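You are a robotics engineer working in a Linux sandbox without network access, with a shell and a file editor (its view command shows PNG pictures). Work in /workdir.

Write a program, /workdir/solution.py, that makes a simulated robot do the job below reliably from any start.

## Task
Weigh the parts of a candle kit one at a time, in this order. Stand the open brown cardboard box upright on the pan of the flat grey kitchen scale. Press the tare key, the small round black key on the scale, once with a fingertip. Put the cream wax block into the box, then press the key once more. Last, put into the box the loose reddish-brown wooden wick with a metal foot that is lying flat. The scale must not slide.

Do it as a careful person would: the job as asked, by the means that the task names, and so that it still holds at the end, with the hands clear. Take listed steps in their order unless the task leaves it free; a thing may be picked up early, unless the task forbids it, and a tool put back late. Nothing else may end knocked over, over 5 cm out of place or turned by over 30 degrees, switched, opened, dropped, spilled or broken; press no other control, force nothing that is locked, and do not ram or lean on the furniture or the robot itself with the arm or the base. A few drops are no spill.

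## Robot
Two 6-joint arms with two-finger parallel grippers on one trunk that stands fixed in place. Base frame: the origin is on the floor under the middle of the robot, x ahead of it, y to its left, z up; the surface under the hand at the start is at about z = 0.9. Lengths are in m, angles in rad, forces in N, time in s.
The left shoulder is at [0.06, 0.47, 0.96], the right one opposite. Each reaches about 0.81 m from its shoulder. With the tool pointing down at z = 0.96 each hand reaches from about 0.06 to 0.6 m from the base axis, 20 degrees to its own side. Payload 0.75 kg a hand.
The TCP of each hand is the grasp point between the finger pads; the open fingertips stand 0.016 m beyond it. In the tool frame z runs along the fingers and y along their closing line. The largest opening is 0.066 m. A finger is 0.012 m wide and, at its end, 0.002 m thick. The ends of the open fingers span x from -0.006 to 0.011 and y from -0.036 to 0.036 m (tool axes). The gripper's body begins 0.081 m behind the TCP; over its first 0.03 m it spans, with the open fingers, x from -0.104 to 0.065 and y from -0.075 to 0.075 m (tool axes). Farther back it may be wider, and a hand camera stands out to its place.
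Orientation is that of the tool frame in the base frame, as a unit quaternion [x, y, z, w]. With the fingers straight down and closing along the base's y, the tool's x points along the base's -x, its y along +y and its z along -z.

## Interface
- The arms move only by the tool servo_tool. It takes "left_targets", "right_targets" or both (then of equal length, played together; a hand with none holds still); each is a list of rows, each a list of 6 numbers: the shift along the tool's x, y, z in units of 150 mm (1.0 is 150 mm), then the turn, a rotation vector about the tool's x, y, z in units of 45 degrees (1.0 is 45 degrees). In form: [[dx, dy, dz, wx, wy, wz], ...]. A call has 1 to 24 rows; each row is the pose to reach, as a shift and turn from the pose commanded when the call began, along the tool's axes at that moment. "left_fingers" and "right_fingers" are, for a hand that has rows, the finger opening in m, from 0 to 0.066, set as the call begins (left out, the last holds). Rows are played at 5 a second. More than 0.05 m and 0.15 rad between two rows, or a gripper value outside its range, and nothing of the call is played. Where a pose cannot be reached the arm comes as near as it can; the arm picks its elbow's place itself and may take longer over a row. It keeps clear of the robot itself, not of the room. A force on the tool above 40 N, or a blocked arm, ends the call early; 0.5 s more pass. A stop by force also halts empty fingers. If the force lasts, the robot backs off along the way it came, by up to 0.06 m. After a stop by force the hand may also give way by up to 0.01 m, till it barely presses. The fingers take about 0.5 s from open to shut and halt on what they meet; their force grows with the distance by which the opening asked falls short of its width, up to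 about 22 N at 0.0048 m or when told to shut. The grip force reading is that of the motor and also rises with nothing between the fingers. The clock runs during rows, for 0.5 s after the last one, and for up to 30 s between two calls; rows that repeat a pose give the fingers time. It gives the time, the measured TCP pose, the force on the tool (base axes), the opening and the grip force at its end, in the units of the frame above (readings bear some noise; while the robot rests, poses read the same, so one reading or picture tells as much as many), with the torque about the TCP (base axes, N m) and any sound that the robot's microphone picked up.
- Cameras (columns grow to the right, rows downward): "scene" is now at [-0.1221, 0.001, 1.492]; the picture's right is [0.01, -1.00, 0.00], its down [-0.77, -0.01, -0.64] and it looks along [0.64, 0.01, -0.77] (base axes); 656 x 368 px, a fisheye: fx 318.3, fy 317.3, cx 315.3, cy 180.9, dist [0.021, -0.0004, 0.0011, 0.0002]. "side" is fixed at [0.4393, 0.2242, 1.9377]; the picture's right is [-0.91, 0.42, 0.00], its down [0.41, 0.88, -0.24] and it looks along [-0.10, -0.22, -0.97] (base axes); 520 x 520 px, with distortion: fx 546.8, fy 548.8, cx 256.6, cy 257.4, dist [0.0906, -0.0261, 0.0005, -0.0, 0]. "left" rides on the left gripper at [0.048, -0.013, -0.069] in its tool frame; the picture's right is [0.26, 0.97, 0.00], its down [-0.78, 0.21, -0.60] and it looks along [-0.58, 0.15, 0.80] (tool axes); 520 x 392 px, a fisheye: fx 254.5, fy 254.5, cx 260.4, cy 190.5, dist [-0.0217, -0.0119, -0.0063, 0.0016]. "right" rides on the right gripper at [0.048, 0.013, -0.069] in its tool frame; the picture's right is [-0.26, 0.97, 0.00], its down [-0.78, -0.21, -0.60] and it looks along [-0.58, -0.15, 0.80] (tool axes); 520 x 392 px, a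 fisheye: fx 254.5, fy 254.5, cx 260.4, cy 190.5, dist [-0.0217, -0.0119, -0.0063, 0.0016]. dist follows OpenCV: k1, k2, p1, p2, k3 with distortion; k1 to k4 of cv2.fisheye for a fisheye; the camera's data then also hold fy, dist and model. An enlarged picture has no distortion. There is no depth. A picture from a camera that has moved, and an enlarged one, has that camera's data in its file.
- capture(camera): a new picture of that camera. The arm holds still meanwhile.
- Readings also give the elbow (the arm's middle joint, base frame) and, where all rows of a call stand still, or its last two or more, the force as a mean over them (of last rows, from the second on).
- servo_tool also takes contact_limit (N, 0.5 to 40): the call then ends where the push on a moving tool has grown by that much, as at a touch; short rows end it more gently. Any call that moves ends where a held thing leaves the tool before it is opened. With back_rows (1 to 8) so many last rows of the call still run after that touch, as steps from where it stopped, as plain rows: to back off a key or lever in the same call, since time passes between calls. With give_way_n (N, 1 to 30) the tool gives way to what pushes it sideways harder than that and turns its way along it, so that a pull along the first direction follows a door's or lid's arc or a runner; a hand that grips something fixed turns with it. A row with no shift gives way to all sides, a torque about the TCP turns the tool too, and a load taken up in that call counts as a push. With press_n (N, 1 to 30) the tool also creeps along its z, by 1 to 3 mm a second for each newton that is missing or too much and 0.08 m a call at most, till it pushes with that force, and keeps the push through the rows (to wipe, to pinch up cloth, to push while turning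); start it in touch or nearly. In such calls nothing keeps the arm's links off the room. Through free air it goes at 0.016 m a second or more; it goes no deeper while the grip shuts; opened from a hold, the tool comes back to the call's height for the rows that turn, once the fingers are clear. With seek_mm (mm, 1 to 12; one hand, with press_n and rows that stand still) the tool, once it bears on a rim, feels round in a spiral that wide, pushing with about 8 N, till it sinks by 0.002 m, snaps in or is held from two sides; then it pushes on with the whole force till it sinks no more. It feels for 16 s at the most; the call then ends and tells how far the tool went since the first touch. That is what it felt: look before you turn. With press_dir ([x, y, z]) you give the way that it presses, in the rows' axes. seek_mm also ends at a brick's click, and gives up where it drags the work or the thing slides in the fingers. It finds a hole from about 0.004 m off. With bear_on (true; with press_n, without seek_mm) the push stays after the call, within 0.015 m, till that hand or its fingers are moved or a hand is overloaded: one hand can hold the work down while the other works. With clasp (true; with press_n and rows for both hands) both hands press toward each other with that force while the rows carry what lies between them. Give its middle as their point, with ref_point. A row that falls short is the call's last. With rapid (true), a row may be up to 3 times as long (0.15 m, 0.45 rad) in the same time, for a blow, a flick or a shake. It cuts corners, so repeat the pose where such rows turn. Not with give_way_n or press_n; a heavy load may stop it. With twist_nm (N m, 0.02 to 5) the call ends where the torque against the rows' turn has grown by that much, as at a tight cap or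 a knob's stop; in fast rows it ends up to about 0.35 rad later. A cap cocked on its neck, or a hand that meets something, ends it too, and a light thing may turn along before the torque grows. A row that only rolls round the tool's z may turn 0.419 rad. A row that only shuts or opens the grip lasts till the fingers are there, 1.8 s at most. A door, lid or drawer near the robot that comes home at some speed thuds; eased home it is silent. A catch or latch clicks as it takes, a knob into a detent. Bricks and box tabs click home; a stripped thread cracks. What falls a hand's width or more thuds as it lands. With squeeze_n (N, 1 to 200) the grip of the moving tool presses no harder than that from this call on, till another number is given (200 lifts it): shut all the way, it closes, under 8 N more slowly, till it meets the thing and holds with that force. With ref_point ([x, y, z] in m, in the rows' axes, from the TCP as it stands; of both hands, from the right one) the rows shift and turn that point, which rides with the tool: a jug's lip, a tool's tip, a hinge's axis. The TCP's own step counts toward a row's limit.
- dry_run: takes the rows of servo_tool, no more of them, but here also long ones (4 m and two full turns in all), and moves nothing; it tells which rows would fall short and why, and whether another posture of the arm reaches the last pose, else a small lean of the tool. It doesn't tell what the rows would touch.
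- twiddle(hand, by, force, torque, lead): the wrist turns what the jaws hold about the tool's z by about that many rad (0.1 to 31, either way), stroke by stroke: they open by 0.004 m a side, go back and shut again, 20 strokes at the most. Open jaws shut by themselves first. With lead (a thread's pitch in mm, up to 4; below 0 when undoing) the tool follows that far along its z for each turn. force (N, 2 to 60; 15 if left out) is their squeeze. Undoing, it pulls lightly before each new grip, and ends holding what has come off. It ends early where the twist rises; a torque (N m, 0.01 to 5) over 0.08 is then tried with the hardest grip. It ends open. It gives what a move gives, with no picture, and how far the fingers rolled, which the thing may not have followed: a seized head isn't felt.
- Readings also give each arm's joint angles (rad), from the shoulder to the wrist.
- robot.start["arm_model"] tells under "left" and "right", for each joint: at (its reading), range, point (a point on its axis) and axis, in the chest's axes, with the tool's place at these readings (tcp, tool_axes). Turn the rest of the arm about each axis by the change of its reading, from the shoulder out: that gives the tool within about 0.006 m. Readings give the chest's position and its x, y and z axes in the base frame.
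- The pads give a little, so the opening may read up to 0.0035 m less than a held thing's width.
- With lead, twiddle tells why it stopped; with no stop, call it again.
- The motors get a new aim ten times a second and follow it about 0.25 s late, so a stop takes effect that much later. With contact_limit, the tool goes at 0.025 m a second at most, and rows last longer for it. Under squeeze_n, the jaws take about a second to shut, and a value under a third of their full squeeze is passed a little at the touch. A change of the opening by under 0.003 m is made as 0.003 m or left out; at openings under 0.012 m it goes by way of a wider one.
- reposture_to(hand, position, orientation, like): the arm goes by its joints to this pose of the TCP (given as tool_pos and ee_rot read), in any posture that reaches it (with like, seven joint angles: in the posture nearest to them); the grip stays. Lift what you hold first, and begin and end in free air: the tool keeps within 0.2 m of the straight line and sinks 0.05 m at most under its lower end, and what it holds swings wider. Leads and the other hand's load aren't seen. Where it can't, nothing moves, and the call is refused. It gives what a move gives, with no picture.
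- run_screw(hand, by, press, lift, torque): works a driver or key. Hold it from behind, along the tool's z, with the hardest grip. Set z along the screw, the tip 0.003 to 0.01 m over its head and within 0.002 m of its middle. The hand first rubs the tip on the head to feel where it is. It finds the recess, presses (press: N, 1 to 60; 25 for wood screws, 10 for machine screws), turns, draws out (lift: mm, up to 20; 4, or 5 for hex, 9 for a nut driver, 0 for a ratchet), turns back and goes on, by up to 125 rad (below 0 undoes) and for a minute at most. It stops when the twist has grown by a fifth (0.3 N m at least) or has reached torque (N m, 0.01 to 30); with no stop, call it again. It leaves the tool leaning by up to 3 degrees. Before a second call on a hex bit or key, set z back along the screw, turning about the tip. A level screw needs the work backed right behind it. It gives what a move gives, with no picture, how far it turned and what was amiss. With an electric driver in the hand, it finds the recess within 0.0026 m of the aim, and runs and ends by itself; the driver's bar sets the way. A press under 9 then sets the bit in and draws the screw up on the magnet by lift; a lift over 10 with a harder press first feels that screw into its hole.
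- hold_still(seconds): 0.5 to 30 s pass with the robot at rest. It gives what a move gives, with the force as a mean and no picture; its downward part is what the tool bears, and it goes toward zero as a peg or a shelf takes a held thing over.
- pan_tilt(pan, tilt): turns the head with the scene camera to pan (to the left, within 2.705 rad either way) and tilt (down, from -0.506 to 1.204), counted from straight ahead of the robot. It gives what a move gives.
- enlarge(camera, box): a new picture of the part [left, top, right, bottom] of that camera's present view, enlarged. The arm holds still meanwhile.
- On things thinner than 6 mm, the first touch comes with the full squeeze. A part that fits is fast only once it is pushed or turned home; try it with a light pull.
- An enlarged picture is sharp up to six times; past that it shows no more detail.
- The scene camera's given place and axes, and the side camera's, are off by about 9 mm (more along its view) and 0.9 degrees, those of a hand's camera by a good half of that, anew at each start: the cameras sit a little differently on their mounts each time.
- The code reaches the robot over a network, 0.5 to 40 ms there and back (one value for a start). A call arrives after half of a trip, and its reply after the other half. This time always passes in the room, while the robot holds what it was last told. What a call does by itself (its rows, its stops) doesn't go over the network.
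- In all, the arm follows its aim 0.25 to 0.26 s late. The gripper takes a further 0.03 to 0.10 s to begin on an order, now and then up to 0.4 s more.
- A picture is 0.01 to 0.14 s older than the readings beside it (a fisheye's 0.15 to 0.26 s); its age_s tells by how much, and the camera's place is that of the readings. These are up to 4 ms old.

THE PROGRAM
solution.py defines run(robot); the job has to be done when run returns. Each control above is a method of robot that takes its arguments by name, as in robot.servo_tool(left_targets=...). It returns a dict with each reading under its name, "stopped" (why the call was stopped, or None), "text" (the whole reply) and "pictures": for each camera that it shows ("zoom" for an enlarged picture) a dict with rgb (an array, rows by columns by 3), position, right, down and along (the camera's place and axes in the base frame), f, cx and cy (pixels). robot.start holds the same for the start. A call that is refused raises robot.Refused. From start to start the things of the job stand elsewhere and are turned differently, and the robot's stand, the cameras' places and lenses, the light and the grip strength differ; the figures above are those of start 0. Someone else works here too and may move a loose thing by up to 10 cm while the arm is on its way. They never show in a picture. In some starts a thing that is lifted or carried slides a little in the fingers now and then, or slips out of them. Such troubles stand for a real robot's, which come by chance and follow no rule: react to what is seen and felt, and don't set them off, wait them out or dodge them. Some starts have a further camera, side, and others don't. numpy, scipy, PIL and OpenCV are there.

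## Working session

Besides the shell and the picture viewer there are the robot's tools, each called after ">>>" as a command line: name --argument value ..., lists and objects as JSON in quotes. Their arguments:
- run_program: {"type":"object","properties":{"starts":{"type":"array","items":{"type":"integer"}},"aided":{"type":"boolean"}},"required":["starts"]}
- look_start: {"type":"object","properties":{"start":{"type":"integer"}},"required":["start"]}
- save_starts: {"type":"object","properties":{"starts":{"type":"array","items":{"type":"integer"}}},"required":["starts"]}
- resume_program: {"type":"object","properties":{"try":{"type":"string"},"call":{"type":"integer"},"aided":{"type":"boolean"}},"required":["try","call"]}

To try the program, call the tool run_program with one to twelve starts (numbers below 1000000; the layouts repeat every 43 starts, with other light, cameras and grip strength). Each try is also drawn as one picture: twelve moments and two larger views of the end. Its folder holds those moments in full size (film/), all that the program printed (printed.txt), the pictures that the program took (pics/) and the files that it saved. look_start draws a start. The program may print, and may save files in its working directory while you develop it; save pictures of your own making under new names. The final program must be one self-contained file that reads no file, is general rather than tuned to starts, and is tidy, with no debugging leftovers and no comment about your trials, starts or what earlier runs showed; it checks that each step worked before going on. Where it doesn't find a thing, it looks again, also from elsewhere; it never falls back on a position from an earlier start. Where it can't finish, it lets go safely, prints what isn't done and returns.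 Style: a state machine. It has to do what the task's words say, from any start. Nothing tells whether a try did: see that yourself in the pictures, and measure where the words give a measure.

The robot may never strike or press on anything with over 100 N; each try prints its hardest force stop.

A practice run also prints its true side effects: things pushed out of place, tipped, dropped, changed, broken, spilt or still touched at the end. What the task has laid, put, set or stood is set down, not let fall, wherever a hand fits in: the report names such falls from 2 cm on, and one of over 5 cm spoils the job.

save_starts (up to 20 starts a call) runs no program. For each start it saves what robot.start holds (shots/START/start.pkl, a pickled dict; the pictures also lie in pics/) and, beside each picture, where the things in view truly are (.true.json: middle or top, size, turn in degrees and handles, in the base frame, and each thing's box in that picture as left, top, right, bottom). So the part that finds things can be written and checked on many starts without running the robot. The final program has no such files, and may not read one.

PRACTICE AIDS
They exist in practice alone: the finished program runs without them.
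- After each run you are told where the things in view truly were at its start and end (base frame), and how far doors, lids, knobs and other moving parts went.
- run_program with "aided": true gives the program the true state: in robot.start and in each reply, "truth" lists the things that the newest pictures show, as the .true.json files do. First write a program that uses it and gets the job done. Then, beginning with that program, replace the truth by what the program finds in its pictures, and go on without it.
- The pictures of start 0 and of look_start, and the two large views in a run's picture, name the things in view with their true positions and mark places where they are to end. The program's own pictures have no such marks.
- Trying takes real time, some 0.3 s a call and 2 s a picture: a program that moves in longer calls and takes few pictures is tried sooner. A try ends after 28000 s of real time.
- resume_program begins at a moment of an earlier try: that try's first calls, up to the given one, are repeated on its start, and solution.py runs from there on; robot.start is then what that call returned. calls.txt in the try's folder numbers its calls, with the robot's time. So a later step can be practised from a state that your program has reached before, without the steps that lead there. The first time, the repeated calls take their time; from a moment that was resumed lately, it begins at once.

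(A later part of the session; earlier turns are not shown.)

>>> run_program --starts '[123,126,91,88,90,92]' --aided true

```text
start 123: the program ran to its end; ended at 318 s after 159 calls; force stops 0; side effects: none; picture: runs/019_start123/film.png
truly, at the start (base frame, m): open gift box middle [0.466, 0.237, 0.945], turned -80.0 degrees; kitchen scale pan top [0.514, -0.011, 0.918], turned -95.0 degrees; kitchen scale tare button middle [0.406, -0.057, 0.919], slid to -0.0 (shut 0.0, open 0.002); wax block middle [0.708, -0.234, 0.914], turned -86.0 degrees; spare wooden wick middle [0.544, -0.2, 0.904], turned -90.0 degrees; kitchen scale middle [0.496, -0.009, 0.909], turned -95.0 degrees
truly, at the end (base frame, m): open gift box middle [0.515, -0.011, 0.963], turned -95.0 degrees; kitchen scale pan top [0.514, -0.011, 0.918], turned -95.0 degrees; kitchen scale tare button middle [0.406, -0.057, 0.919], slid to -0.0 (shut 0.0, open 0.002); wax block middle [0.535, -0.004, 0.936], turned -99.0 degrees; spare wooden wick middle [0.514, -0.008, 0.95], turned 53.0 degrees; kitchen scale middle [0.496, -0.009, 0.909], turned -95.0 degrees
truly, parts that move: kitchen scale tare button slides from 0 (shut) to 2 (open) mm: -0 at the start, -0 to 2 on the way, -0 at the end; wax tap turns from 0 (shut) to 90 (open) degrees: 0 at the start, 0 to 0 on the way, 0 at the end; wick drawer slides from 0 (shut) to 360 (open) mm: 0 at the start, 0 to 0 on the way, 0 at the end; melter switch turns from 0 (shut) to 50 (open) degrees: -0 at the start, -0 to -0 on the way, -0 at the end; melter heat dial turns from 0 (shut) to 180 (open) degrees: 0 at the start, 0 to 0 on the way, 0 at the end; ink pad lid turns from 0 (shut) to 180 (open)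 degrees: 180 at the start, 180 to 180 on the way, 180 at the end; small candle wick turns from -85 (shut) to 68 (open) degrees: 0 at the start, 0 to 0 on the way, 0 at the end; small spray bottle trigger turns from 0 (shut) to 20 (open) degrees: -0 at the start, -0 to -0 on the way, -0 at the end
Done: stand the box on the pan
Done: tare the box
Done: put the wax into the box
Done: tare the wax
Done: put the wick into the box

start 126: the program ran to its end; ended at 432 s after 199 calls; force stops 0; side effects: none; picture: runs/019_start126/film.png
truly, at the start (base frame, m): open gift box middle [0.47, 0.242, 0.945], turned -80.0 degrees; kitchen scale pan top [0.554, -0.001, 0.918], turned 89.0 degrees; kitchen scale tare button middle [0.659, 0.052, 0.919], slid to -0.0 (shut 0.0, open 0.002); wax block middle [0.629, -0.178, 0.914], turned -147.0 degrees; spare wooden wick middle [0.494, -0.2, 0.904], turned -90.0 degrees; kitchen scale middle [0.572, -0.001, 0.909], turned 89.0 degrees; thank-you card middle [0.605, -0.475, 0.9], turned -96.0 degrees; ink pad middle [0.599, -0.345, 0.907], turned -90.0 degrees; mould drawer middle [0.503, -0.46, 0.775], slid to 0.0 (shut 0.0, open 0.36)
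truly, at the end (base frame, m): open gift box middle [0.555, -0.004, 0.963], turned -91.0 degrees; kitchen scale pan top [0.554, -0.001, 0.918], turned 89.0 degrees; kitchen scale tare button middle [0.659, 0.052, 0.919], slid to -0.0 (shut 0.0, open 0.002); wax block middle [0.572, -0.02, 0.936], turned 170.0 degrees; spare wooden wick middle [0.555, 0.021, 0.942], turned 52.0 degrees; kitchen scale middle [0.572, -0.001, 0.909], turned 89.0 degrees
truly, parts that move: kitchen scale tare button slides from 0 (shut) to 2 (open) mm: -0 at the start, -0 to 2 on the way, -0 at the end; mould drawer slides from 0 (shut) to 360 (open) mm: 0 at the start, 0 to 0 on the way, 0 at the end; wax tap turns from 0 (shut) to 90 (open) degrees: 0 at the start, 0 to 0 on the way, 0 at the end; melter switch turns from 0 (shut) to 50 (open) degrees: -0 at the start, -0 to -0 on the way, -0 at the end; melter heat dial turns from 0 (shut) to 180 (open) degrees: 0 at the start, 0 to 0 on the way, 0 at the end; wick drawer slides from 0 (shut) to 360 (open) mm: 0 at the start, 0 to 0 on the way, 0 at the end; fragrance pump slides from 0 (shut) to 13 (open) mm: -0 at the start, -0 to -0 on the way, -0 at the end; ink pad lid turns from 0 (shut) to 180 (open) degrees: 180 at the start, 180 to 180 on the way, 180 at the end
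Done: stand the box on the pan
Done: tare the box
Done: put the wax into the box
Done: tare the wax
Done: put the wick into the box

start 91: the program ran to its end; ended at 336 s after 165 calls; force stops 0; side effects: none; picture: runs/019_start91/film.png
truly, at the start (base frame, m): open gift box middle [0.516, 0.192, 0.945], turned -100.0 degrees; kitchen scale pan top [0.508, 0.02, 0.918], turned -90.0 degrees; kitchen scale tare button middle [0.404, -0.035, 0.919], slid to -0.0 (shut 0.0, open 0.002); wax block middle [0.44, -0.233, 0.914], turned -125.0 degrees; spare wooden wick middle [0.444, -0.15, 0.904], turned -90.0 degrees; kitchen scale middle [0.49, 0.02, 0.909], turned -90.0 degrees; thank-you card middle [0.555, -0.425, 0.9], turned -96.0 degrees; ink pad middle [0.549, -0.295, 0.907], turned -90.0 degrees; mould drawer middle [0.453, -0.41, 0.775], slid to 0.0 (shut 0.0, open 0.36); small flat lid mould middle [0.623, -0.58, 0.905], turned -90.0 degrees; wick drawer middle [0.453, 0.17, 0.775], slid to 0.0 (shut 0.0, open 0.36); small candle middle [0.688, -0.503, 0.933], turned 10.0 degrees; ink pad lid middle [0.622, -0.295, 0.903], turned to 180.0 degrees (shut 0.0, open 180.0)
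truly, at the end (base frame, m): open gift box middle [0.51, 0.02, 0.963], turned 179.0 degrees; kitchen scale pan top [0.508, 0.02, 0.918], turned -90.0 degrees; kitchen scale tare button middle [0.404, -0.035, 0.919], slid to -0.0 (shut 0.0, open 0.002); wax block middle [0.523, 0.03, 0.936], turned -96.0 degrees; spare wooden wick middle [0.51, 0.03, 0.95], turned 123.0 degrees; kitchen scale middle [0.49, 0.02, 0.909], turned -90.0 degrees; thank-you card middle [0.555, -0.425, 0.9], turned -96.0 degrees
truly, parts that move: kitchen scale tare button slides from 0 (shut) to 2 (open) mm: -0 at the start, -0 to 2 on the way, -0 at the end; mould drawer slides from 0 (shut) to 360 (open) mm: 0 at the start, 0 to 0 on the way, 0 at the end; wick drawer slides from 0 (shut) to 360 (open) mm: 0 at the start, 0 to 0 on the way, 0 at the end; ink pad lid turns from 0 (shut) to 180 (open) degrees: 180 at the start, 180 to 180 on the way, 180 at the end; wax tap turns from 0 (shut) to 90 (open) degrees: 0 at the start, 0 to 0 on the way, 0 at the end; melter heat dial turns from 0 (shut) to 180 (open) degrees: 0 at the start, 0 to 0 on the way, 0 at the end; fragrance pump slides from 0 (shut) to 13 (open) mm: -0 at the start, -0 to -0 on the way, -0 at the end; melter switch turns from 0 (shut) to 50 (open) degrees: -0 at the start, -0 to -0 on the way, -0 at the end
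Done: stand the box on the pan
Done: tare the box
Done: put the wax into the box
Done: tare the wax
Done: put the wick into the box

start 88: the program ran to its end; ended at 309 s after 160 calls; force stops 0; side effects: none; picture: runs/019_start88/film.png
truly, at the start (base frame, m): open gift box middle [0.384, 0.183, 0.945], turned -158.0 degrees; kitchen scale pan top [0.451, -0.02, 0.918], turned 96.0 degrees; kitchen scale tare button middle [0.548, 0.046, 0.919], slid to -0.0 (shut 0.0, open 0.002); wax block middle [0.568, -0.209, 0.914], turned -114.0 degrees; spare wooden wick middle [0.444, -0.2, 0.904], turned -90.0 degrees; kitchen scale middle [0.469, -0.018, 0.909], turned 96.0 degrees; wick drawer middle [0.453, 0.12, 0.775], slid to 0.0 (shut 0.0, open 0.36)
truly, at the end (base frame, m): open gift box middle [0.448, -0.022, 0.963], turned -174.0 degrees; kitchen scale pan top [0.451, -0.02, 0.918], turned 96.0 degrees; kitchen scale tare button middle [0.548, 0.046, 0.919], slid to -0.0 (shut 0.0, open 0.002); wax block middle [0.45, -0.02, 0.936], turned -173.0 degrees; spare wooden wick middle [0.446, -0.014, 0.95], turned 57.0 degrees; kitchen scale middle [0.469, -0.018, 0.909], turned 96.0 degrees; thank-you card middle [0.555, -0.475, 0.9], turned -96.0 degrees; ink pad middle [0.549, -0.345, 0.907], turned -90.0 degrees
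truly, parts that move: kitchen scale tare button slides from 0 (shut) to 2 (open) mm: -0 at the start, -0 to 2 on the way, -0 at the end; wick drawer slides from 0 (shut) to 360 (open) mm: 0 at the start, 0 to 0 on the way, 0 at the end; wax tap turns from 0 (shut) to 90 (open) degrees: 0 at the start, 0 to 0 on the way, 0 at the end; melter heat dial turns from 0 (shut) to 180 (open) degrees: 0 at the start, 0 to 0 on the way, 0 at the end; melter switch turns from 0 (shut) to 50 (open) degrees: -0 at the start, -0 to -0 on the way, -0 at the end; ink pad lid turns from 0 (shut) to 180 (open) degrees: 180 at the start, 180 to 180 on the way, 180 at the end; fragrance pump slides from 0 (shut) to 13 (open) mm: -0 at the start, -0 to -0 on the way, -0 at the end; small spray bottle trigger turns from 0 (shut) to 20 (open) degrees: -0 at the start, -0 to -0 on the way, -0 at the end
Done: stand the box on the pan
Done: tare the box
Done: put the wax into the box
Done: tare the wax
Done: put the wick into the box

start 90: the program ran to its end; ended at 316 s after 157 calls; force stops 0; side effects: none; picture: runs/019_start90/film.png
truly, at the start (base frame, m): open gift box middle [0.383, 0.226, 0.945], turned 123.0 degrees; kitchen scale pan top [0.494, 0.026, 0.918], turned -96.0 degrees; kitchen scale tare button middle [0.385, -0.018, 0.919], slid to -0.0 (shut 0.0, open 0.002); wax block middle [0.61, -0.181, 0.914], turned -123.0 degrees; spare wooden wick middle [0.444, -0.15, 0.904], turned -90.0 degrees; kitchen scale middle [0.476, 0.028, 0.909], turned -96.0 degrees; thank-you card middle [0.555, -0.425, 0.9], turned -96.0 degrees; ink pad middle [0.549, -0.295, 0.907], turned -90.0 degrees; mould drawer middle [0.453, -0.41, 0.775],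 slid to 0.0 (shut 0.0, open 0.36); small flat lid mould middle [0.623, -0.58, 0.905], turned -90.0 degrees; ink pad lid middle [0.622, -0.295, 0.903], turned to 180.0 degrees (shut 0.0, open 180.0); small candle middle [0.688, -0.503, 0.933], turned 10.0 degrees
truly, at the end (base frame, m): open gift box middle [0.497, 0.026, 0.963], turned 175.0 degrees; kitchen scale pan top [0.494, 0.026, 0.918], turned -96.0 degrees; kitchen scale tare button middle [0.385, -0.018, 0.919], slid to -0.0 (shut 0.0, open 0.002); wax block middle [0.505, 0.041, 0.936], turned -100.0 degrees; spare wooden wick middle [0.492, 0.022, 0.95], turned 124.0 degrees; kitchen scale middle [0.476, 0.028, 0.909], turned -96.0 degrees; thank-you card middle [0.555, -0.425, 0.9], turned -96.0 degrees
truly, parts that move: kitchen scale tare button slides from 0 (shut) to 2 (open) mm: -0 at the start, -0 to 2 on the way, -0 at the end; mould drawer slides from 0 (shut) to 360 (open) mm: 0 at the start, 0 to 0 on the way, 0 at the end; ink pad lid turns from 0 (shut) to 180 (open) degrees: 180 at the start, 180 to 180 on the way, 180 at the end; wax tap turns from 0 (shut) to 90 (open) degrees: 0 at the start, 0 to 0 on the way, 0 at the end; melter heat dial turns from 0 (shut) to 180 (open) degrees: 0 at the start, 0 to 0 on the way, 0 at the end; melter switch turns from 0 (shut) to 50 (open) degrees: -0 at the start, -0 to -0 on the way, -0 at the end; wick drawer slides from 0 (shut) to 360 (open) mm: 0 at the start, 0 to 0 on the way, 0 at the end; fragrance pump slides from 0 (shut) to 13 (open) mm: -0 at the start, -0 to -0 on the way, -0 at the end
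Done: stand the box on the pan
Done: tare the box
Done: put the wax into the box
Done: tare the wax
Done: put the wick into the box

start 92: the program ran to its end; ended at 305 s after 160 calls; force stops 0; side effects: none; picture: runs/019_start92/film.png
truly, at the start (base frame, m): open gift box middle [0.347, 0.111, 0.945], turned 97.0 degrees; kitchen scale pan top [0.38, -0.094, 0.918], turned 105.0 degrees; kitchen scale tare button middle [0.465, -0.013, 0.919], slid to -0.0 (shut 0.0, open 0.002); wax block middle [0.566, -0.274, 0.914], turned -87.0 degrees; spare wooden wick middle [0.444, -0.3, 0.904], turned -90.0 degrees; kitchen scale middle [0.397, -0.089, 0.909], turned 105.0 degrees
truly, at the end (base frame, m): open gift box middle [0.379, -0.095, 0.963], turned 106.0 degrees; kitchen scale pan top [0.38, -0.094, 0.918], turned 105.0 degrees; kitchen scale tare button middle [0.465, -0.013, 0.919], slid to -0.0 (shut 0.0, open 0.002); wax block middle [0.38, -0.095, 0.936], turned -165.0 degrees; spare wooden wick middle [0.378, -0.092, 0.95], turned 61.0 degrees; kitchen scale middle [0.397, -0.089, 0.909], turned 105.0 degrees; ink pad middle [0.549, -0.445, 0.907], turned -90.0 degrees; thank-you card middle [0.555, -0.575, 0.9], turned -96.0 degrees
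truly, parts that move: kitchen scale tare button slides from 0 (shut) to 2 (open) mm: -0 at the start, -0 to 2 on the way, -0 at the end; wick drawer slides from 0 (shut) to 360 (open) mm: 0 at the start, 0 to 0 on the way, 0 at the end; wax tap turns from 0 (shut) to 90 (open) degrees: 0 at the start, 0 to 0 on the way, 0 at the end; melter heat dial turns from 0 (shut) to 180 (open) degrees: 0 at the start, 0 to 0 on the way, 0 at the end; melter switch turns from 0 (shut) to 50 (open) degrees: -0 at the start, -0 to -0 on the way, -0 at the end; ink pad lid turns from 0 (shut) to 180 (open) degrees: 180 at the start, 180 to 180 on the way, 180 at the end; small spray bottle trigger turns from 0 (shut) to 20 (open) degrees: -0 at the start, -0 to -0 on the way, -0 at the end; mould drawer slides from 0 (shut) to 360 (open) mm: 0 at the start, 0 to 0 on the way, 0 at the end
Done: stand the box on the pan
Done: tare the box
Done: put the wax into the box
Done: tare the wax
Done: put the wick into the box
```

```bash
cd /workdir; python3 tmp/sm.py runs/019_*; grep -c "goal False" runs/019_*/trace.txt; grep -h "shift" runs/019_*/trace.txt | awk '{print $NF}' | sort -n | uniq -c | tr '\n' ' '
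```

```text
019_start123 AP.box:l0.8/35/35 CA.box:l0.1/35 AI.key:r0.1/8 dr=F click dr=T AP.wax:r29.0/52/31 f16 CA.wax:r3.7/28 f15 ds=F AI.key:r0.1/8 dr=F click dr=T AP.wick:r2.2/5/46 f9 CA.wick:r1.8/47 f9 ds=F
   miss xy90 2 z90 5 zmax 7 pan ['9.8 4.9'] nofit {'wick': 1}
019_start126 AP.box:l1.7/47/47 CA.box:l0.3/42 AI.key:l4.5/60 dl=F click dl=T AP.wax:r3.5/30/30 RELAY CA.wax:r2.9/27 AP.wax:l9.0/9/46 f19 CA.wax:l6.7/48 f20 MOVED@L211 SET_DOWN wax box [1. 0. 0.] tilt 0 ds=N AI.key:l3.6/59 dl=F click dl=N ds=N AP.wick:r3.7/2/49 f15 CA.wick:r3.5/51 f15 ds=N
   miss xy90 2 z90 7 zmax 10 pan ['7.8 7.2'] nofit {'box': 1, 'wick': 2}
019_start88 AP.box:l0.6/31/31 CA.box:l0.0/45 AI.key:l0.8/35 dl=F click dl=T AP.wax:r4.1/23/29 f14 CA.wax:r2.0/27 f13 ds=N AI.key:l0.8/34 dl=F click dl=T AP.wick:r1.6/12/33 f13 CA.wick:r1.6/34 f13 MOVED@L242 SET_DOWN wick wax [0. 1. 0.] tilt 0 ds=N
   miss xy90 1 z90 3 zmax 8 pan ['9.  2.7'] nofit {'box': 3}
019_start90 AP.box:l0.4/25/25 CA.box:l0.1/26 AI.key:r0.1/8 dr=F click dr=T AP.wax:r8.1/24/39 f16 CA.wax:r4.0/40 f16 MOVED@L154 CHECK_PLACE wax box [ 2. -1. 0.] tilt 0 ds=F AI.key:r0.1/8 dr=F click dr=T AP.wick:r2.0/28/52 f13 CA.wick:r1.3/52 f11 ds=F
   miss xy90 1 z90 3 zmax 10 pan ['8.8 4.9'] nofit {}
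019_start91 AP.box:l0.4/25/25 MOVED@L19 GRASP box box [ 57. -12.  0.] tilt 0 AP.box:l0.4/27/27 CA.box:l0.0/28 AI.key:r0.1/7 dr=F click dr=T AP.wax:r8.2/5/41 f20 CA.wax:r6.6/39 f19 MOVED@L160 SET_DOWN wax box [ 0. -1. 0.] tilt 0 ds=F AI.key:r0.1/7 dr=F click dr=T AP.wick:r2.1/18/57 f14 CA.wick:r1.4/55 f12 MOVED@L251 SET_DOWN wick wax [1. 0. 0.] tilt 0 ds=F
   miss xy90 2 z90 3 zmax 8 pan ['8.4 4.3'] nofit {'box': 1}
019_start92 AP.box:l0.4/28/28 CA.box:l0.0/30 AI.key:l0.4/24 dl=F click dl=T AP.wax:r1.9/12/11 f11 CA.wax:r0.8/6 f2 ds=N AI.key:l0.5/26 dl=F click dl=T AP.wick:r0.4/10/19 f7 CA.wick:r0.4/18 f7 ds=N
   miss xy90 1 z90 3 zmax 6 pan ['8.6 5.5'] nofit {}
runs/019_start123/trace.txt:0
runs/019_start126/trace.txt:2
runs/019_start88/trace.txt:2
runs/019_start90/trace.txt:0
runs/019_start91/trace.txt:0
runs/019_start92/trace.txt:2
     44 0      63 1      19 2       8 3       2 4       2 5       2 6       1 7       1 9       1 10       1 11       1 13       1 15       1 17       1 19       2 23       1 28       1 29 
```

>>> run_program --starts '[93,95,97,99,101,102,104,105,106,107,108]' --aided true

```text
start 93: the program ran to its end; ended at 333 s after 159 calls; force stops 0; side effects: none; picture: runs/020_start93/film.png
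truly, at the start (base frame, m): open gift box middle [0.364, 0.018, 0.945], turned 35.0 degrees; kitchen scale pan top [0.501, -0.249, 0.918], turned 92.0 degrees; kitchen scale tare button middle [0.603, -0.191, 0.919], slid to -0.0 (shut 0.0, open 0.002); wax block middle [0.572, -0.409, 0.914], turned -145.0 degrees; spare wooden wick middle [0.444, -0.4, 0.904], turned -90.0 degrees; kitchen scale middle [0.519, -0.248, 0.909], turned 92.0 degrees; ink pad middle [0.549, -0.545, 0.907], turned -90.0 degrees
truly, at the end (base frame, m): open gift box middle [0.502, -0.253, 0.963], turned 0.0 degrees; kitchen scale pan top [0.501, -0.249, 0.918], turned 92.0 degrees; kitchen scale tare button middle [0.603, -0.191, 0.919], slid to -0.0 (shut 0.0, open 0.002); wax block middle [0.5, -0.252, 0.936], turned -179.0 degrees; spare wooden wick middle [0.499, -0.251, 0.95], turned 48.0 degrees; kitchen scale middle [0.519, -0.248, 0.909], turned 92.0 degrees; ink pad middle [0.549, -0.545, 0.907], turned -90.0 degrees
truly, parts that move: kitchen scale tare button slides from 0 (shut) to 2 (open) mm: -0 at the start, -0 to 2 on the way, -0 at the end; wax tap turns from 0 (shut) to 90 (open) degrees: 0 at the start, 0 to 0 on the way, 0 at the end; wick drawer slides from 0 (shut) to 360 (open) mm: 0 at the start, 0 to 0 on the way, 0 at the end; melter heat dial turns from 0 (shut) to 180 (open) degrees: 0 at the start, 0 to 0 on the way, 0 at the end; melter switch turns from 0 (shut) to 50 (open) degrees: -0 at the start, -0 to -0 on the way, -0 at the end; ink pad lid turns from 0 (shut) to 180 (open) degrees: 180 at the start, 180 to 180 on the way, 180 at the end; small spray bottle trigger turns from 0 (shut) to 20 (open) degrees: -0 at the start, -0 to -0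 on the way, -0 at the end; fragrance pump slides from 0 (shut) to 13 (open) mm: -0 at the start, -0 to -0 on the way, -0 at the end
Done: stand the box on the pan
Done: tare the box
Done: put the wax into the box
Done: tare the wax
Done: put the wick into the box

start 95: the program ran to its end; ended at 303 s after 165 calls; force stops 0; side effects: none; picture: runs/020_start95/film.png
truly, at the start (base frame, m): open gift box middle [0.505, 0.265, 0.945], turned 159.0 degrees; kitchen scale pan top [0.415, 0.013, 0.918], turned 80.0 degrees; kitchen scale tare button middle [0.527, 0.05, 0.919], slid to -0.0 (shut 0.0, open 0.002); wax block middle [0.634, -0.17, 0.914], turned -166.0 degrees; spare wooden wick middle [0.494, -0.2, 0.904], turned -90.0 degrees; kitchen scale middle [0.433, 0.01, 0.909], turned 80.0 degrees; thank-you card middle [0.605, -0.475, 0.9], turned -96.0 degrees; ink pad middle [0.599, -0.345, 0.907], turned -90.0 degrees; mould drawer middle [0.503, -0.46, 0.775], slid to 0.0 (shut 0.0, open 0.36)
truly, at the end (base frame, m): open gift box middle [0.418, 0.01, 0.963], turned 171.0 degrees; kitchen scale pan top [0.415, 0.013, 0.918], turned 80.0 degrees; kitchen scale tare button middle [0.527, 0.05, 0.919], slid to -0.0 (shut 0.0, open 0.002); wax block middle [0.419, 0.011, 0.936], turned -99.0 degrees; spare wooden wick middle [0.413, 0.009, 0.95], turned 123.0 degrees; kitchen scale middle [0.433, 0.01, 0.909], turned 80.0 degrees
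truly, parts that move: kitchen scale tare button slides from 0 (shut) to 2 (open) mm: -0 at the start, -0 to 1.7 on the way, -0 at the end; mould drawer slides from 0 (shut) to 360 (open) mm: 0 at the start, 0 to 0 on the way, 0 at the end; wax tap turns from 0 (shut) to 90 (open) degrees: 0 at the start, 0 to 0 on the way, 0 at the end; melter switch turns from 0 (shut) to 50 (open) degrees: -0 at the start, -0 to -0 on the way, -0 at the end; melter heat dial turns from 0 (shut) to 180 (open) degrees: 0 at the start, 0 to 0 on the way, 0 at the end; wick drawer slides from 0 (shut) to 360 (open) mm: 0 at the start, 0 to 0 on the way, 0 at the end; fragrance pump slides from 0 (shut) to 13 (open) mm: -0 at the start, -0 to -0 on the way, -0 at the end; ink pad lid turns from 0 (shut) to 180 (open) degrees: 180 at the start, 180 to 180 on the way, 180 at the end
Done: stand the box on the pan
Done: tare the box
Done: put the wax into the box
Done: tare the wax
Done: put the wick into the box

start 97: the program ran to its end; ended at 324 s after 153 calls; force stops 0; side effects: none; picture: runs/020_start97/film.png
truly, at the start (base frame, m): open gift box middle [0.541, 0.162, 0.945], turned -82.0 degrees; kitchen scale pan top [0.453, -0.068, 0.918], turned -86.0 degrees; kitchen scale tare button middle [0.353, -0.13, 0.919], slid to -0.0 (shut 0.0, open 0.002); wax block middle [0.624, -0.186, 0.914], turned 106.0 degrees; spare wooden wick middle [0.444, -0.2, 0.904], turned -90.0 degrees; kitchen scale middle [0.435, -0.069, 0.909], turned -86.0 degrees; wick drawer middle [0.453, 0.12, 0.775], slid to 0.0 (shut 0.0, open 0.36); ink pad middle [0.549, -0.345, 0.907], turned -90.0 degrees
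truly, at the end (base frame, m): open gift box middle [0.452, -0.068, 0.963], turned -86.0 degrees; kitchen scale pan top [0.453, -0.068, 0.918], turned -86.0 degrees; kitchen scale tare button middle [0.353, -0.13, 0.919], slid to -0.0 (shut 0.0, open 0.002); wax block middle [0.452, -0.066, 0.936], turned 97.0 degrees; spare wooden wick middle [0.442, -0.065, 0.95], turned 46.0 degrees; kitchen scale middle [0.435, -0.069, 0.909], turned -86.0 degrees; thank-you card middle [0.555, -0.475, 0.9], turned -96.0 degrees; ink pad middle [0.549, -0.345, 0.907], turned -90.0 degrees
truly, parts that move: kitchen scale tare button slides from 0 (shut) to 2 (open) mm: -0 at the start, -0 to 2 on the way, -0 at the end; wick drawer slides from 0 (shut) to 360 (open) mm: 0 at the start, 0 to 0 on the way, 0 at the end; wax tap turns from 0 (shut) to 90 (open) degrees: 0 at the start, 0 to 0 on the way, 0 at the end; melter heat dial turns from 0 (shut) to 180 (open) degrees: 0 at the start, 0 to 0 on the way, 0 at the end; melter switch turns from 0 (shut) to 50 (open) degrees: -0 at the start, -0 to -0 on the way, -0 at the end; ink pad lid turns from 0 (shut) to 180 (open) degrees: 180 at the start, 180 to 180 on the way, 180 at the end; mould drawer slides from 0 (shut) to 360 (open) mm: 0 at the start, 0 to 0 on the way, 0 at the end; small candle wick turns from -85 (shut) to 68 (open) degrees: 0 at the start, 0 to 0 on the way, 0 at the end
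Done: stand the box on the pan
Done: tare the box
Done: put the wax into the box
Done: tare the wax
Done: put the wick into the box

start 99: the program ran to its end; ended at 248 s after 118 calls; force stops 0; side effects: none; picture: runs/020_start99/film.png
truly, at the start (base frame, m): open gift box middle [0.471, 0.246, 0.945], turned -92.0 degrees; kitchen scale pan top [0.461, -0.028, 0.918], turned -6.0 degrees; kitchen scale tare button middle [0.506, -0.137, 0.919], slid to -0.0 (shut 0.0, open 0.002); wax block middle [0.611, -0.173, 0.914], turned 143.0 degrees; spare wooden wick middle [0.444, -0.2, 0.904], turned -90.0 degrees; kitchen scale middle [0.459, -0.046, 0.909], turned -6.0 degrees; wick drawer middle [0.453, 0.12, 0.775], slid to 0.0 (shut 0.0, open 0.36)
truly, at the end (base frame, m): open gift box middle [0.458, -0.029, 0.963], turned 174.0 degrees; kitchen scale pan top [0.461, -0.028, 0.918], turned -5.0 degrees; kitchen scale tare button middle [0.506, -0.137, 0.919], slid to -0.0 (shut 0.0, open 0.002); wax block middle [0.664, -0.053, 0.914], turned 151.0 degrees; spare wooden wick middle [0.444, -0.2, 0.904], turned -90.0 degrees; kitchen scale middle [0.459, -0.046, 0.909], turned -5.0 degrees; thank-you card middle [0.555, -0.475, 0.9], turned -96.0 degrees; ink pad middle [0.549, -0.345, 0.907], turned -90.0 degrees
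truly, parts that move: kitchen scale tare button slides from 0 (shut) to 2 (open) mm: -0 at the start, -0 to 2 on the way, -0 at the end; wick drawer slides from 0 (shut) to 360 (open) mm: 0 at the start, 0 to 0 on the way, 0 at the end; wax tap turns from 0 (shut) to 90 (open) degrees: 0 at the start, 0 to 0 on the way, 0 at the end; melter heat dial turns from 0 (shut) to 180 (open) degrees: 0 at the start, 0 to 0 on the way, 0 at the end; melter switch turns from 0 (shut) to 50 (open) degrees: -0 at the start, -0 to -0 on the way, -0 at the end; ink pad lid turns from 0 (shut) to 180 (open) degrees: 180 at the start, 180 to 180 on the way, 180 at the end; small spray bottle trigger turns from 0 (shut) to 20 (open) degrees: -0 at the start, -0 to -0 on the way, -0 at the end; mould drawer slides from 0 (shut) to 360 (open) mm: 0 at the start, 0 to 0 on the way, 0 at the end
Done: stand the box on the pan
Done: tare the box
Setback in GRASP: the wax is not where it was
Setback in GRASP: the fingers missed the wax
Setback in APPROACH: there is no safe way to put the wax into the box
Setback in APPROACH: there is no safe way to put the wax into the box
Setback in APPROACH: there is no safe way to put the wax into the box
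Setback in APPROACH: there is no safe way to put the wax into the box
Setback in APPROACH: there is no safe way to put the wax into the box
Setback in APPROACH: there is no safe way to put the wax into the box
Not done: put the wax into the box
Not done: tare the wax
Not done: put the wick into the box

start 101: the program ran to its end; ended at 310 s after 165 calls; force stops 0; side effects: none; picture: runs/020_start101/film.png
truly, at the start (base frame, m): open gift box middle [0.438, 0.278, 0.945], turned 123.0 degrees; kitchen scale pan top [0.348, 0.051, 0.918], turned 70.0 degrees; kitchen scale tare button middle [0.465, 0.068, 0.919], slid to -0.0 (shut 0.0, open 0.002); wax block middle [0.46, -0.187, 0.914], turned 166.0 degrees; spare wooden wick middle [0.444, -0.1, 0.904], turned -90.0 degrees; kitchen scale middle [0.365, 0.045, 0.909], turned 70.0 degrees; thank-you card middle [0.555, -0.375, 0.9], turned -96.0 degrees; small flat lid mould middle [0.623, -0.53, 0.905], turned -90.0 degrees; ink pad middle [0.549, -0.245, 0.907], turned -90.0 degrees; mould drawer middle [0.453, -0.36, 0.775], slid to 0.0 (shut 0.0, open 0.36); wick drawer middle [0.453, 0.22, 0.775], slid to 0.0 (shut 0.0, open 0.36); wax tap middle [0.67, 0.408, 1.118], turned to 0.0 degrees (shut 0.0, open 90.0); flat pot lid middle [0.618, -0.645, 0.903], turned -90.0 degrees; small candle middle [0.688, -0.453, 0.933], turned 10.0 degrees
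truly, at the end (base frame, m): open gift box middle [0.346, 0.049, 0.963], turned 161.0 degrees; kitchen scale pan top [0.348, 0.051, 0.918], turned 70.0 degrees; kitchen scale tare button middle [0.465, 0.068, 0.919], slid to -0.0 (shut 0.0, open 0.002); wax block middle [0.348, 0.047, 0.936], turned -109.0 degrees; spare wooden wick middle [0.344, 0.047, 0.95], turned 112.0 degrees; kitchen scale middle [0.365, 0.045, 0.909], turned 70.0 degrees; wax tap middle [0.67, 0.408, 1.118], turned to 0.0 degrees (shut 0.0, open 90.0); thank-you card middle [0.555, -0.375, 0.9], turned -96.0 degrees
truly, parts that move: kitchen scale tare button slides from 0 (shut) to 2 (open) mm: -0 at the start, -0 to 2 on the way, -0 at the end; mould drawer slides from 0 (shut) to 360 (open) mm: 0 at the start, 0 to 0 on the way, 0 at the end; wick drawer slides from 0 (shut) to 360 (open) mm: 0 at the start, 0 to 0 on the way, 0 at the end; wax tap turns from 0 (shut) to 90 (open) degrees: 0 at the start, 0 to 0 on the way, 0 at the end; melter heat dial turns from 0 (shut) to 180 (open) degrees: 0 at the start, 0 to 0 on the way, 0 at the end; melter switch turns from 0 (shut) to 50 (open) degrees: -0 at the start, -0 to -0 on the way, -0 at the end; ink pad lid turns from 0 (shut) to 180 (open) degrees: 180 at the start, 180 to 180 on the way, 180 at the end
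Done: stand the box on the pan
Done: tare the box
Done: put the wax into the box
Done: tare the wax
Done: put the wick into the box

start 102: the program ran to its end; ended at 324 s after 160 calls; force stops 0; side effects: none; picture: runs/020_start102/film.png
truly, at the start (base frame, m): open gift box middle [0.408, 0.285, 0.945], turned -166.0 degrees; kitchen scale pan top [0.442, 0.055, 0.918], turned -176.0 degrees; kitchen scale tare button middle [0.38, 0.155, 0.919], slid to -0.0 (shut 0.0, open 0.002); wax block middle [0.585, -0.183, 0.914], turned -38.0 degrees; spare wooden wick middle [0.444, -0.2, 0.904], turned -90.0 degrees; kitchen scale middle [0.441, 0.073, 0.909], turned -176.0 degrees; thank-you card middle [0.555, -0.475, 0.9], turned -96.0 degrees; ink pad middle [0.549, -0.345, 0.907], turned -90.0 degrees; wax tap middle [0.67, 0.308, 1.118], turned to 0.0 degrees (shut 0.0, open 90.0); mould drawer middle [0.453, -0.46, 0.775], slid to 0.0 (shut 0.0, open 0.36); ink pad lid middle [0.622, -0.345, 0.903], turned to 180.0 degrees (shut 0.0, open 180.0); small flat lid mould middle [0.623, -0.63, 0.905], turned -90.0 degrees; wick drawer middle [0.453, 0.12, 0.775], slid to 0.0 (shut 0.0, open 0.36)
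truly, at the end (base frame, m): open gift box middle [0.444, 0.052, 0.963], turned -177.0 degrees; kitchen scale pan top [0.442, 0.055, 0.918], turned -176.0 degrees; kitchen scale tare button middle [0.38, 0.155, 0.919], slid to -0.0 (shut 0.0, open 0.002); wax block middle [0.456, 0.065, 0.936], turned 86.0 degrees; spare wooden wick middle [0.442, 0.052, 0.951], turned 132.0 degrees; kitchen scale middle [0.441, 0.073, 0.909], turned -176.0 degrees; thank-you card middle [0.555, -0.475, 0.9], turned -96.0 degrees; ink pad middle [0.549, -0.345, 0.907], turned -90.0 degrees
truly, parts that move: kitchen scale tare button slides from 0 (shut) to 2 (open) mm: -0 at the start, -0 to 2 on the way, -0 at the end; wax tap turns from 0 (shut) to 90 (open) degrees: 0 at the start, 0 to 0 on the way, 0 at the end; mould drawer slides from 0 (shut) to 360 (open) mm: 0 at the start, 0 to 0 on the way, 0 at the end; ink pad lid turns from 0 (shut) to 180 (open) degrees: 180 at the start, 180 to 180 on the way, 180 at the end; wick drawer slides from 0 (shut) to 360 (open) mm: 0 at the start, 0 to 0 on the way, 0 at the end; melter heat dial turns from 0 (shut) to 180 (open) degrees: 0 at the start, 0 to 0 on the way, 0 at the end; melter switch turns from 0 (shut) to 50 (open) degrees: -0 at the start, -0 to -0 on the way, -0 at the end; small spray bottle trigger turns from 0 (shut) to 20 (open) degrees: -0 at the start, -0 to -0 on the way, -0 at the end
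Done: stand the box on the pan
Done: tare the box
Done: put the wax into the box
Done: tare the wax
Done: put the wick into the box

start 104: the program ran to its end; ended at 301 s after 154 calls; force stops 0; side effects: none; picture: runs/020_start104/film.png
truly, at the start (base frame, m): open gift box middle [0.41, 0.28, 0.945], turned -30.0 degrees; kitchen scale pan top [0.469, -0.028, 0.918], turned -84.0 degrees; kitchen scale tare button middle [0.371, -0.093, 0.919], slid to -0.0 (shut 0.0, open 0.002); wax block middle [0.602, -0.204, 0.914], turned -161.0 degrees; spare wooden wick middle [0.444, -0.2, 0.904], turned -90.0 degrees; kitchen scale middle [0.451, -0.03, 0.909], turned -84.0 degrees; thank-you card middle [0.555, -0.475, 0.9], turned -96.0 degrees; ink pad middle [0.549, -0.345, 0.907], turned -90.0 degrees; mould drawer middle [0.453, -0.46, 0.775], slid to 0.0 (shut 0.0, open 0.36); ink pad lid middle [0.622, -0.345, 0.903], turned to 180.0 degrees (shut 0.0, open 180.0); wick drawer middle [0.453, 0.12, 0.775], slid to 0.0 (shut 0.0, open 0.36); small flat lid mould middle [0.623, -0.63, 0.905], turned -90.0 degrees
truly, at the end (base frame, m): open gift box middle [0.471, -0.026, 0.963], turned -84.0 degrees; kitchen scale pan top [0.469, -0.028, 0.918], turned -84.0 degrees; kitchen scale tare button middle [0.371, -0.093, 0.919], slid to -0.0 (shut 0.0, open 0.002); wax block middle [0.48, -0.024, 0.936], turned -175.0 degrees; spare wooden wick middle [0.462, -0.035, 0.95], turned 142.0 degrees; kitchen scale middle [0.451, -0.03, 0.909], turned -84.0 degrees; thank-you card middle [0.555, -0.475, 0.9], turned -96.0 degrees; ink pad middle [0.549, -0.345, 0.907], turned -90.0 degrees
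truly, parts that move: kitchen scale tare button slides from 0 (shut) to 2 (open) mm: -0 at the start, -0 to 2 on the way, -0 at the end; mould drawer slides from 0 (shut) to 360 (open) mm: 0 at the start, 0 to 0 on the way, 0 at the end; ink pad lid turns from 0 (shut) to 180 (open) degrees: 180 at the start, 180 to 180 on the way, 180 at the end; wick drawer slides from 0 (shut) to 360 (open) mm: 0 at the start, 0 to 0 on the way, 0 at the end; wax tap turns from 0 (shut) to 90 (open) degrees: 0 at the start, 0 to 0 on the way, 0 at the end; melter heat dial turns from 0 (shut) to 180 (open) degrees: 0 at the start, 0 to 0 on the way, 0 at the end; melter switch turns from 0 (shut) to 50 (open) degrees: -0 at the start, -0 to -0 on the way, -0 at the end; small spray bottle trigger turns from 0 (shut) to 20 (open) degrees: -0 at the start, -0 to -0 on the way, -0 at the end
Done: stand the box on the pan
Done: tare the box
Done: put the wax into the box
Done: tare the wax
Done: put the wick into the box

start 105: the program ran to its end; ended at 322 s after 167 calls; force stops 0; side effects: none; picture: runs/020_start105/film.png
truly, at the start (base frame, m): open gift box middle [0.463, 0.149, 0.945], turned 119.0 degrees; kitchen scale pan top [0.458, -0.077, 0.918], turned -74.0 degrees; kitchen scale tare button middle [0.374, -0.159, 0.919], slid to -0.0 (shut 0.0, open 0.002); wax block middle [0.7, -0.22, 0.914], turned -8.0 degrees; spare wooden wick middle [0.494, -0.25, 0.904], turned -90.0 degrees; kitchen scale middle [0.441, -0.082, 0.909], turned -74.0 degrees
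truly, at the end (base frame, m): open gift box middle [0.458, -0.074, 0.963], turned 106.0 degrees; kitchen scale pan top [0.458, -0.077, 0.918], turned -74.0 degrees; kitchen scale tare button middle [0.374, -0.159, 0.919], slid to -0.0 (shut 0.0, open 0.002); wax block middle [0.462, -0.073, 0.936], turned 15.0 degrees; spare wooden wick middle [0.458, -0.077, 0.95], turned 150.0 degrees; kitchen scale middle [0.441, -0.082, 0.909], turned -74.0 degrees
truly, parts that move: kitchen scale tare button slides from 0 (shut) to 2 (open) mm: -0 at the start, -0 to 2 on the way, -0 at the end; wax tap turns from 0 (shut) to 90 (open) degrees: 0 at the start, 0 to 0 on the way, 0 at the end; wick drawer slides from 0 (shut) to 360 (open) mm: 0 at the start, 0 to 0 on the way, 0 at the end; melter heat dial turns from 0 (shut) to 180 (open) degrees: 0 at the start, 0 to 0 on the way, 0 at the end; melter switch turns from 0 (shut) to 50 (open) degrees: -0 at the start, -0 to -0 on the way, -0 at the end; ink pad lid turns from 0 (shut) to 180 (open) degrees: 180 at the start, 180 to 180 on the way, 180 at the end; mould drawer slides from 0 (shut) to 360 (open) mm: 0 at the start, 0 to 0 on the way, 0 at the end; fragrance pump slides from 0 (shut) to 13 (open) mm: -0 at the start, -0 to -0 on the way, -0 at the end
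Done: stand the box on the pan
Done: tare the box
Done: put the wax into the box
Done: tare the wax
Done: put the wick into the box

start 106: the program ran to its end; ended at 303 s after 156 calls; force stops 0; side effects: none; picture: runs/020_start106/film.png
truly, at the start (base frame, m): open gift box middle [0.454, -0.041, 0.945], turned -34.0 degrees; kitchen scale pan top [0.628, -0.242, 0.918], turned -7.0 degrees; kitchen scale tare button middle [0.67, -0.352, 0.919], slid to -0.0 (shut 0.0, open 0.002); wax block middle [0.512, -0.523, 0.914], turned -97.0 degrees; spare wooden wick middle [0.494, -0.45, 0.904], turned -90.0 degrees; kitchen scale middle [0.626, -0.26, 0.909], turned -7.0 degrees
truly, at the end (base frame, m): open gift box middle [0.631, -0.242, 0.963], turned -98.0 degrees; kitchen scale pan top [0.628, -0.242, 0.918], turned -7.0 degrees; kitchen scale tare button middle [0.67, -0.352, 0.919], slid to -0.0 (shut 0.0, open 0.002); wax block middle [0.637, -0.241, 0.936], turned -8.0 degrees; spare wooden wick middle [0.631, -0.244, 0.95], turned 127.0 degrees; kitchen scale middle [0.626, -0.26, 0.909], turned -7.0 degrees
truly, parts that move: kitchen scale tare button slides from 0 (shut) to 2 (open) mm: -0 at the start, -0 to 2 on the way, -0 at the end; wax tap turns from 0 (shut) to 90 (open) degrees: 0 at the start, 0 to 0 on the way, 0 at the end; melter heat dial turns from 0 (shut) to 180 (open) degrees: 0 at the start, 0 to 0 on the way, 0 at the end; wick drawer slides from 0 (shut) to 360 (open) mm: 0 at the start, 0 to 0 on the way, 0 at the end; melter switch turns from 0 (shut) to 50 (open) degrees: -0 at the start, -0 to -0 on the way, -0 at the end; ink pad lid turns from 0 (shut) to 180 (open) degrees: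 180 at the start, 180 to 180 on the way, 180 at the end; fragrance pump slides from 0 (shut) to 13 (open) mm: -0 at the start, -0 to -0 on the way, -0 at the end; small spray bottle trigger turns from 0 (shut) to 20 (open) degrees: -0 at the start, -0 to -0 on the way, -0 at the end
Done: stand the box on the pan
Done: tare the box
Done: put the wax into the box
Done: tare the wax
Done: put the wick into the box

start 107: the program ran to its end; ended at 301 s after 158 calls; force stops 0; side effects: none; picture: runs/020_start107/film.png
truly, at the start (base frame, m): open gift box middle [0.397, 0.158, 0.945], turned -163.0 degrees; kitchen scale pan top [0.424, -0.154, 0.918], turned 77.0 degrees; kitchen scale tare button middle [0.538, -0.123, 0.919], slid to -0.0 (shut 0.0, open 0.002); wax block middle [0.656, -0.235, 0.914], turned 163.0 degrees; spare wooden wick middle [0.444, -0.3, 0.904], turned -90.0 degrees; kitchen scale middle [0.442, -0.158, 0.909], turned 77.0 degrees; ink pad middle [0.549, -0.445, 0.907], turned -90.0 degrees
truly, at the end (base frame, m): open gift box middle [0.423, -0.156, 0.963], turned -103.0 degrees; kitchen scale pan top [0.425, -0.154, 0.918], turned 77.0 degrees; kitchen scale tare button middle [0.538, -0.123, 0.919], slid to -0.0 (shut 0.0, open 0.002); wax block middle [0.423, -0.155, 0.936], turned -103.0 degrees; spare wooden wick middle [0.428, -0.153, 0.95], turned -59.0 degrees; kitchen scale middle [0.442, -0.158, 0.909], turned 77.0 degrees; ink pad middle [0.549, -0.445, 0.907], turned -90.0 degrees; thank-you card middle [0.555, -0.575, 0.9], turned -96.0 degrees
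truly, parts that move: kitchen scale tare button slides from 0 (shut) to 2 (open) mm: -0 at the start, -0 to 2 on the way, -0 at the end; wick drawer slides from 0 (shut) to 360 (open) mm: 0 at the start, 0 to 0 on the way, 0 at the end; wax tap turns from 0 (shut) to 90 (open) degrees: 0 at the start, 0 to 0 on the way, 0 at the end; melter heat dial turns from 0 (shut) to 180 (open) degrees: 0 at the start, 0 to 0 on the way, 0 at the end; ink pad lid turns from 0 (shut) to 180 (open) degrees: 180 at the start, 180 to 180 on the way, 180 at the end; fragrance pump slides from 0 (shut) to 13 (open) mm: -0 at the start, -0 to -0 on the way, -0 at the end; small spray bottle trigger turns from 0 (shut) to 20 (open) degrees: -0 at the start, -0 to -0 on the way, -0 at the end; mould drawer slides from 0 (shut) to 360 (open) mm: 0 at the start, 0 to 0 on the way, 0 at the end
Done: stand the box on the pan
Done: tare the box
Done: put the wax into the box
Done: tare the wax
Done: put the wick into the box

start 108: the program ran to its end; ended at 316 s after 159 calls; force stops 0; side effects: none; picture: runs/020_start108/film.png
truly, at the start (base frame, m): open gift box middle [0.425, 0.245, 0.945], turned -42.0 degrees; kitchen scale pan top [0.53, -0.05, 0.918], turned -113.0 degrees; kitchen scale tare button middle [0.412, -0.061, 0.919], slid to -0.0 (shut 0.0, open 0.002); wax block middle [0.586, -0.234, 0.914], turned 81.0 degrees; spare wooden wick middle [0.444, -0.2, 0.904], turned -90.0 degrees; kitchen scale middle [0.513, -0.043, 0.909], turned -113.0 degrees; thank-you card middle [0.555, -0.475, 0.9], turned -96.0 degrees; ink pad middle [0.549, -0.345, 0.907], turned -90.0 degrees; mould drawer middle [0.453, -0.46, 0.775], slid to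 0.0 (shut 0.0, open 0.36); ink pad lid middle [0.622, -0.345, 0.903], turned to 180.0 degrees (shut 0.0, open 180.0); small flat lid mould middle [0.623, -0.63, 0.905], turned -90.0 degrees; wick drawer middle [0.453, 0.12, 0.775], slid to 0.0 (shut 0.0, open 0.36)
truly, at the end (base frame, m): open gift box middle [0.531, -0.05, 0.963], turned -23.0 degrees; kitchen scale pan top [0.53, -0.05, 0.918], turned -113.0 degrees; kitchen scale tare button middle [0.412, -0.061, 0.919], slid to -0.0 (shut 0.0, open 0.002); wax block middle [0.541, -0.04, 0.936], turned 61.0 degrees; spare wooden wick middle [0.524, -0.052, 0.95], turned 106.0 degrees; kitchen scale middle [0.513, -0.043, 0.909], turned -113.0 degrees; thank-you card middle [0.555, -0.475, 0.9], turned -96.0 degrees; ink pad middle [0.549, -0.345, 0.907], turned -90.0 degrees
truly, parts that move: kitchen scale tare button slides from 0 (shut) to 2 (open) mm: -0 at the start, -0 to 2 on the way, -0 at the end; mould drawer slides from 0 (shut) to 360 (open) mm: 0 at the start, 0 to 0 on the way, 0 at the end; ink pad lid turns from 0 (shut) to 180 (open) degrees: 180 at the start, 180 to 180 on the way, 180 at the end; wick drawer slides from 0 (shut) to 360 (open) mm: 0 at the start, 0 to 0 on the way, 0 at the end; wax tap turns from 0 (shut) to 90 (open) degrees: 0 at the start, 0 to 0 on the way, 0 at the end; melter switch turns from 0 (shut) to 50 (open) degrees: -0 at the start, -0 to -0 on the way, -0 at the end; melter heat dial turns from 0 (shut) to 180 (open) degrees: 0 at the start, 0 to 0 on the way, 0 at the end; fragrance pump slides from 0 (shut) to 13 (open) mm: -0 at the start, -0 to -0 on the way, -0 at the end
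Done: stand the box on the pan
Done: tare the box
Done: put the wax into the box
Done: tare the wax
Done: put the wick into the box
```

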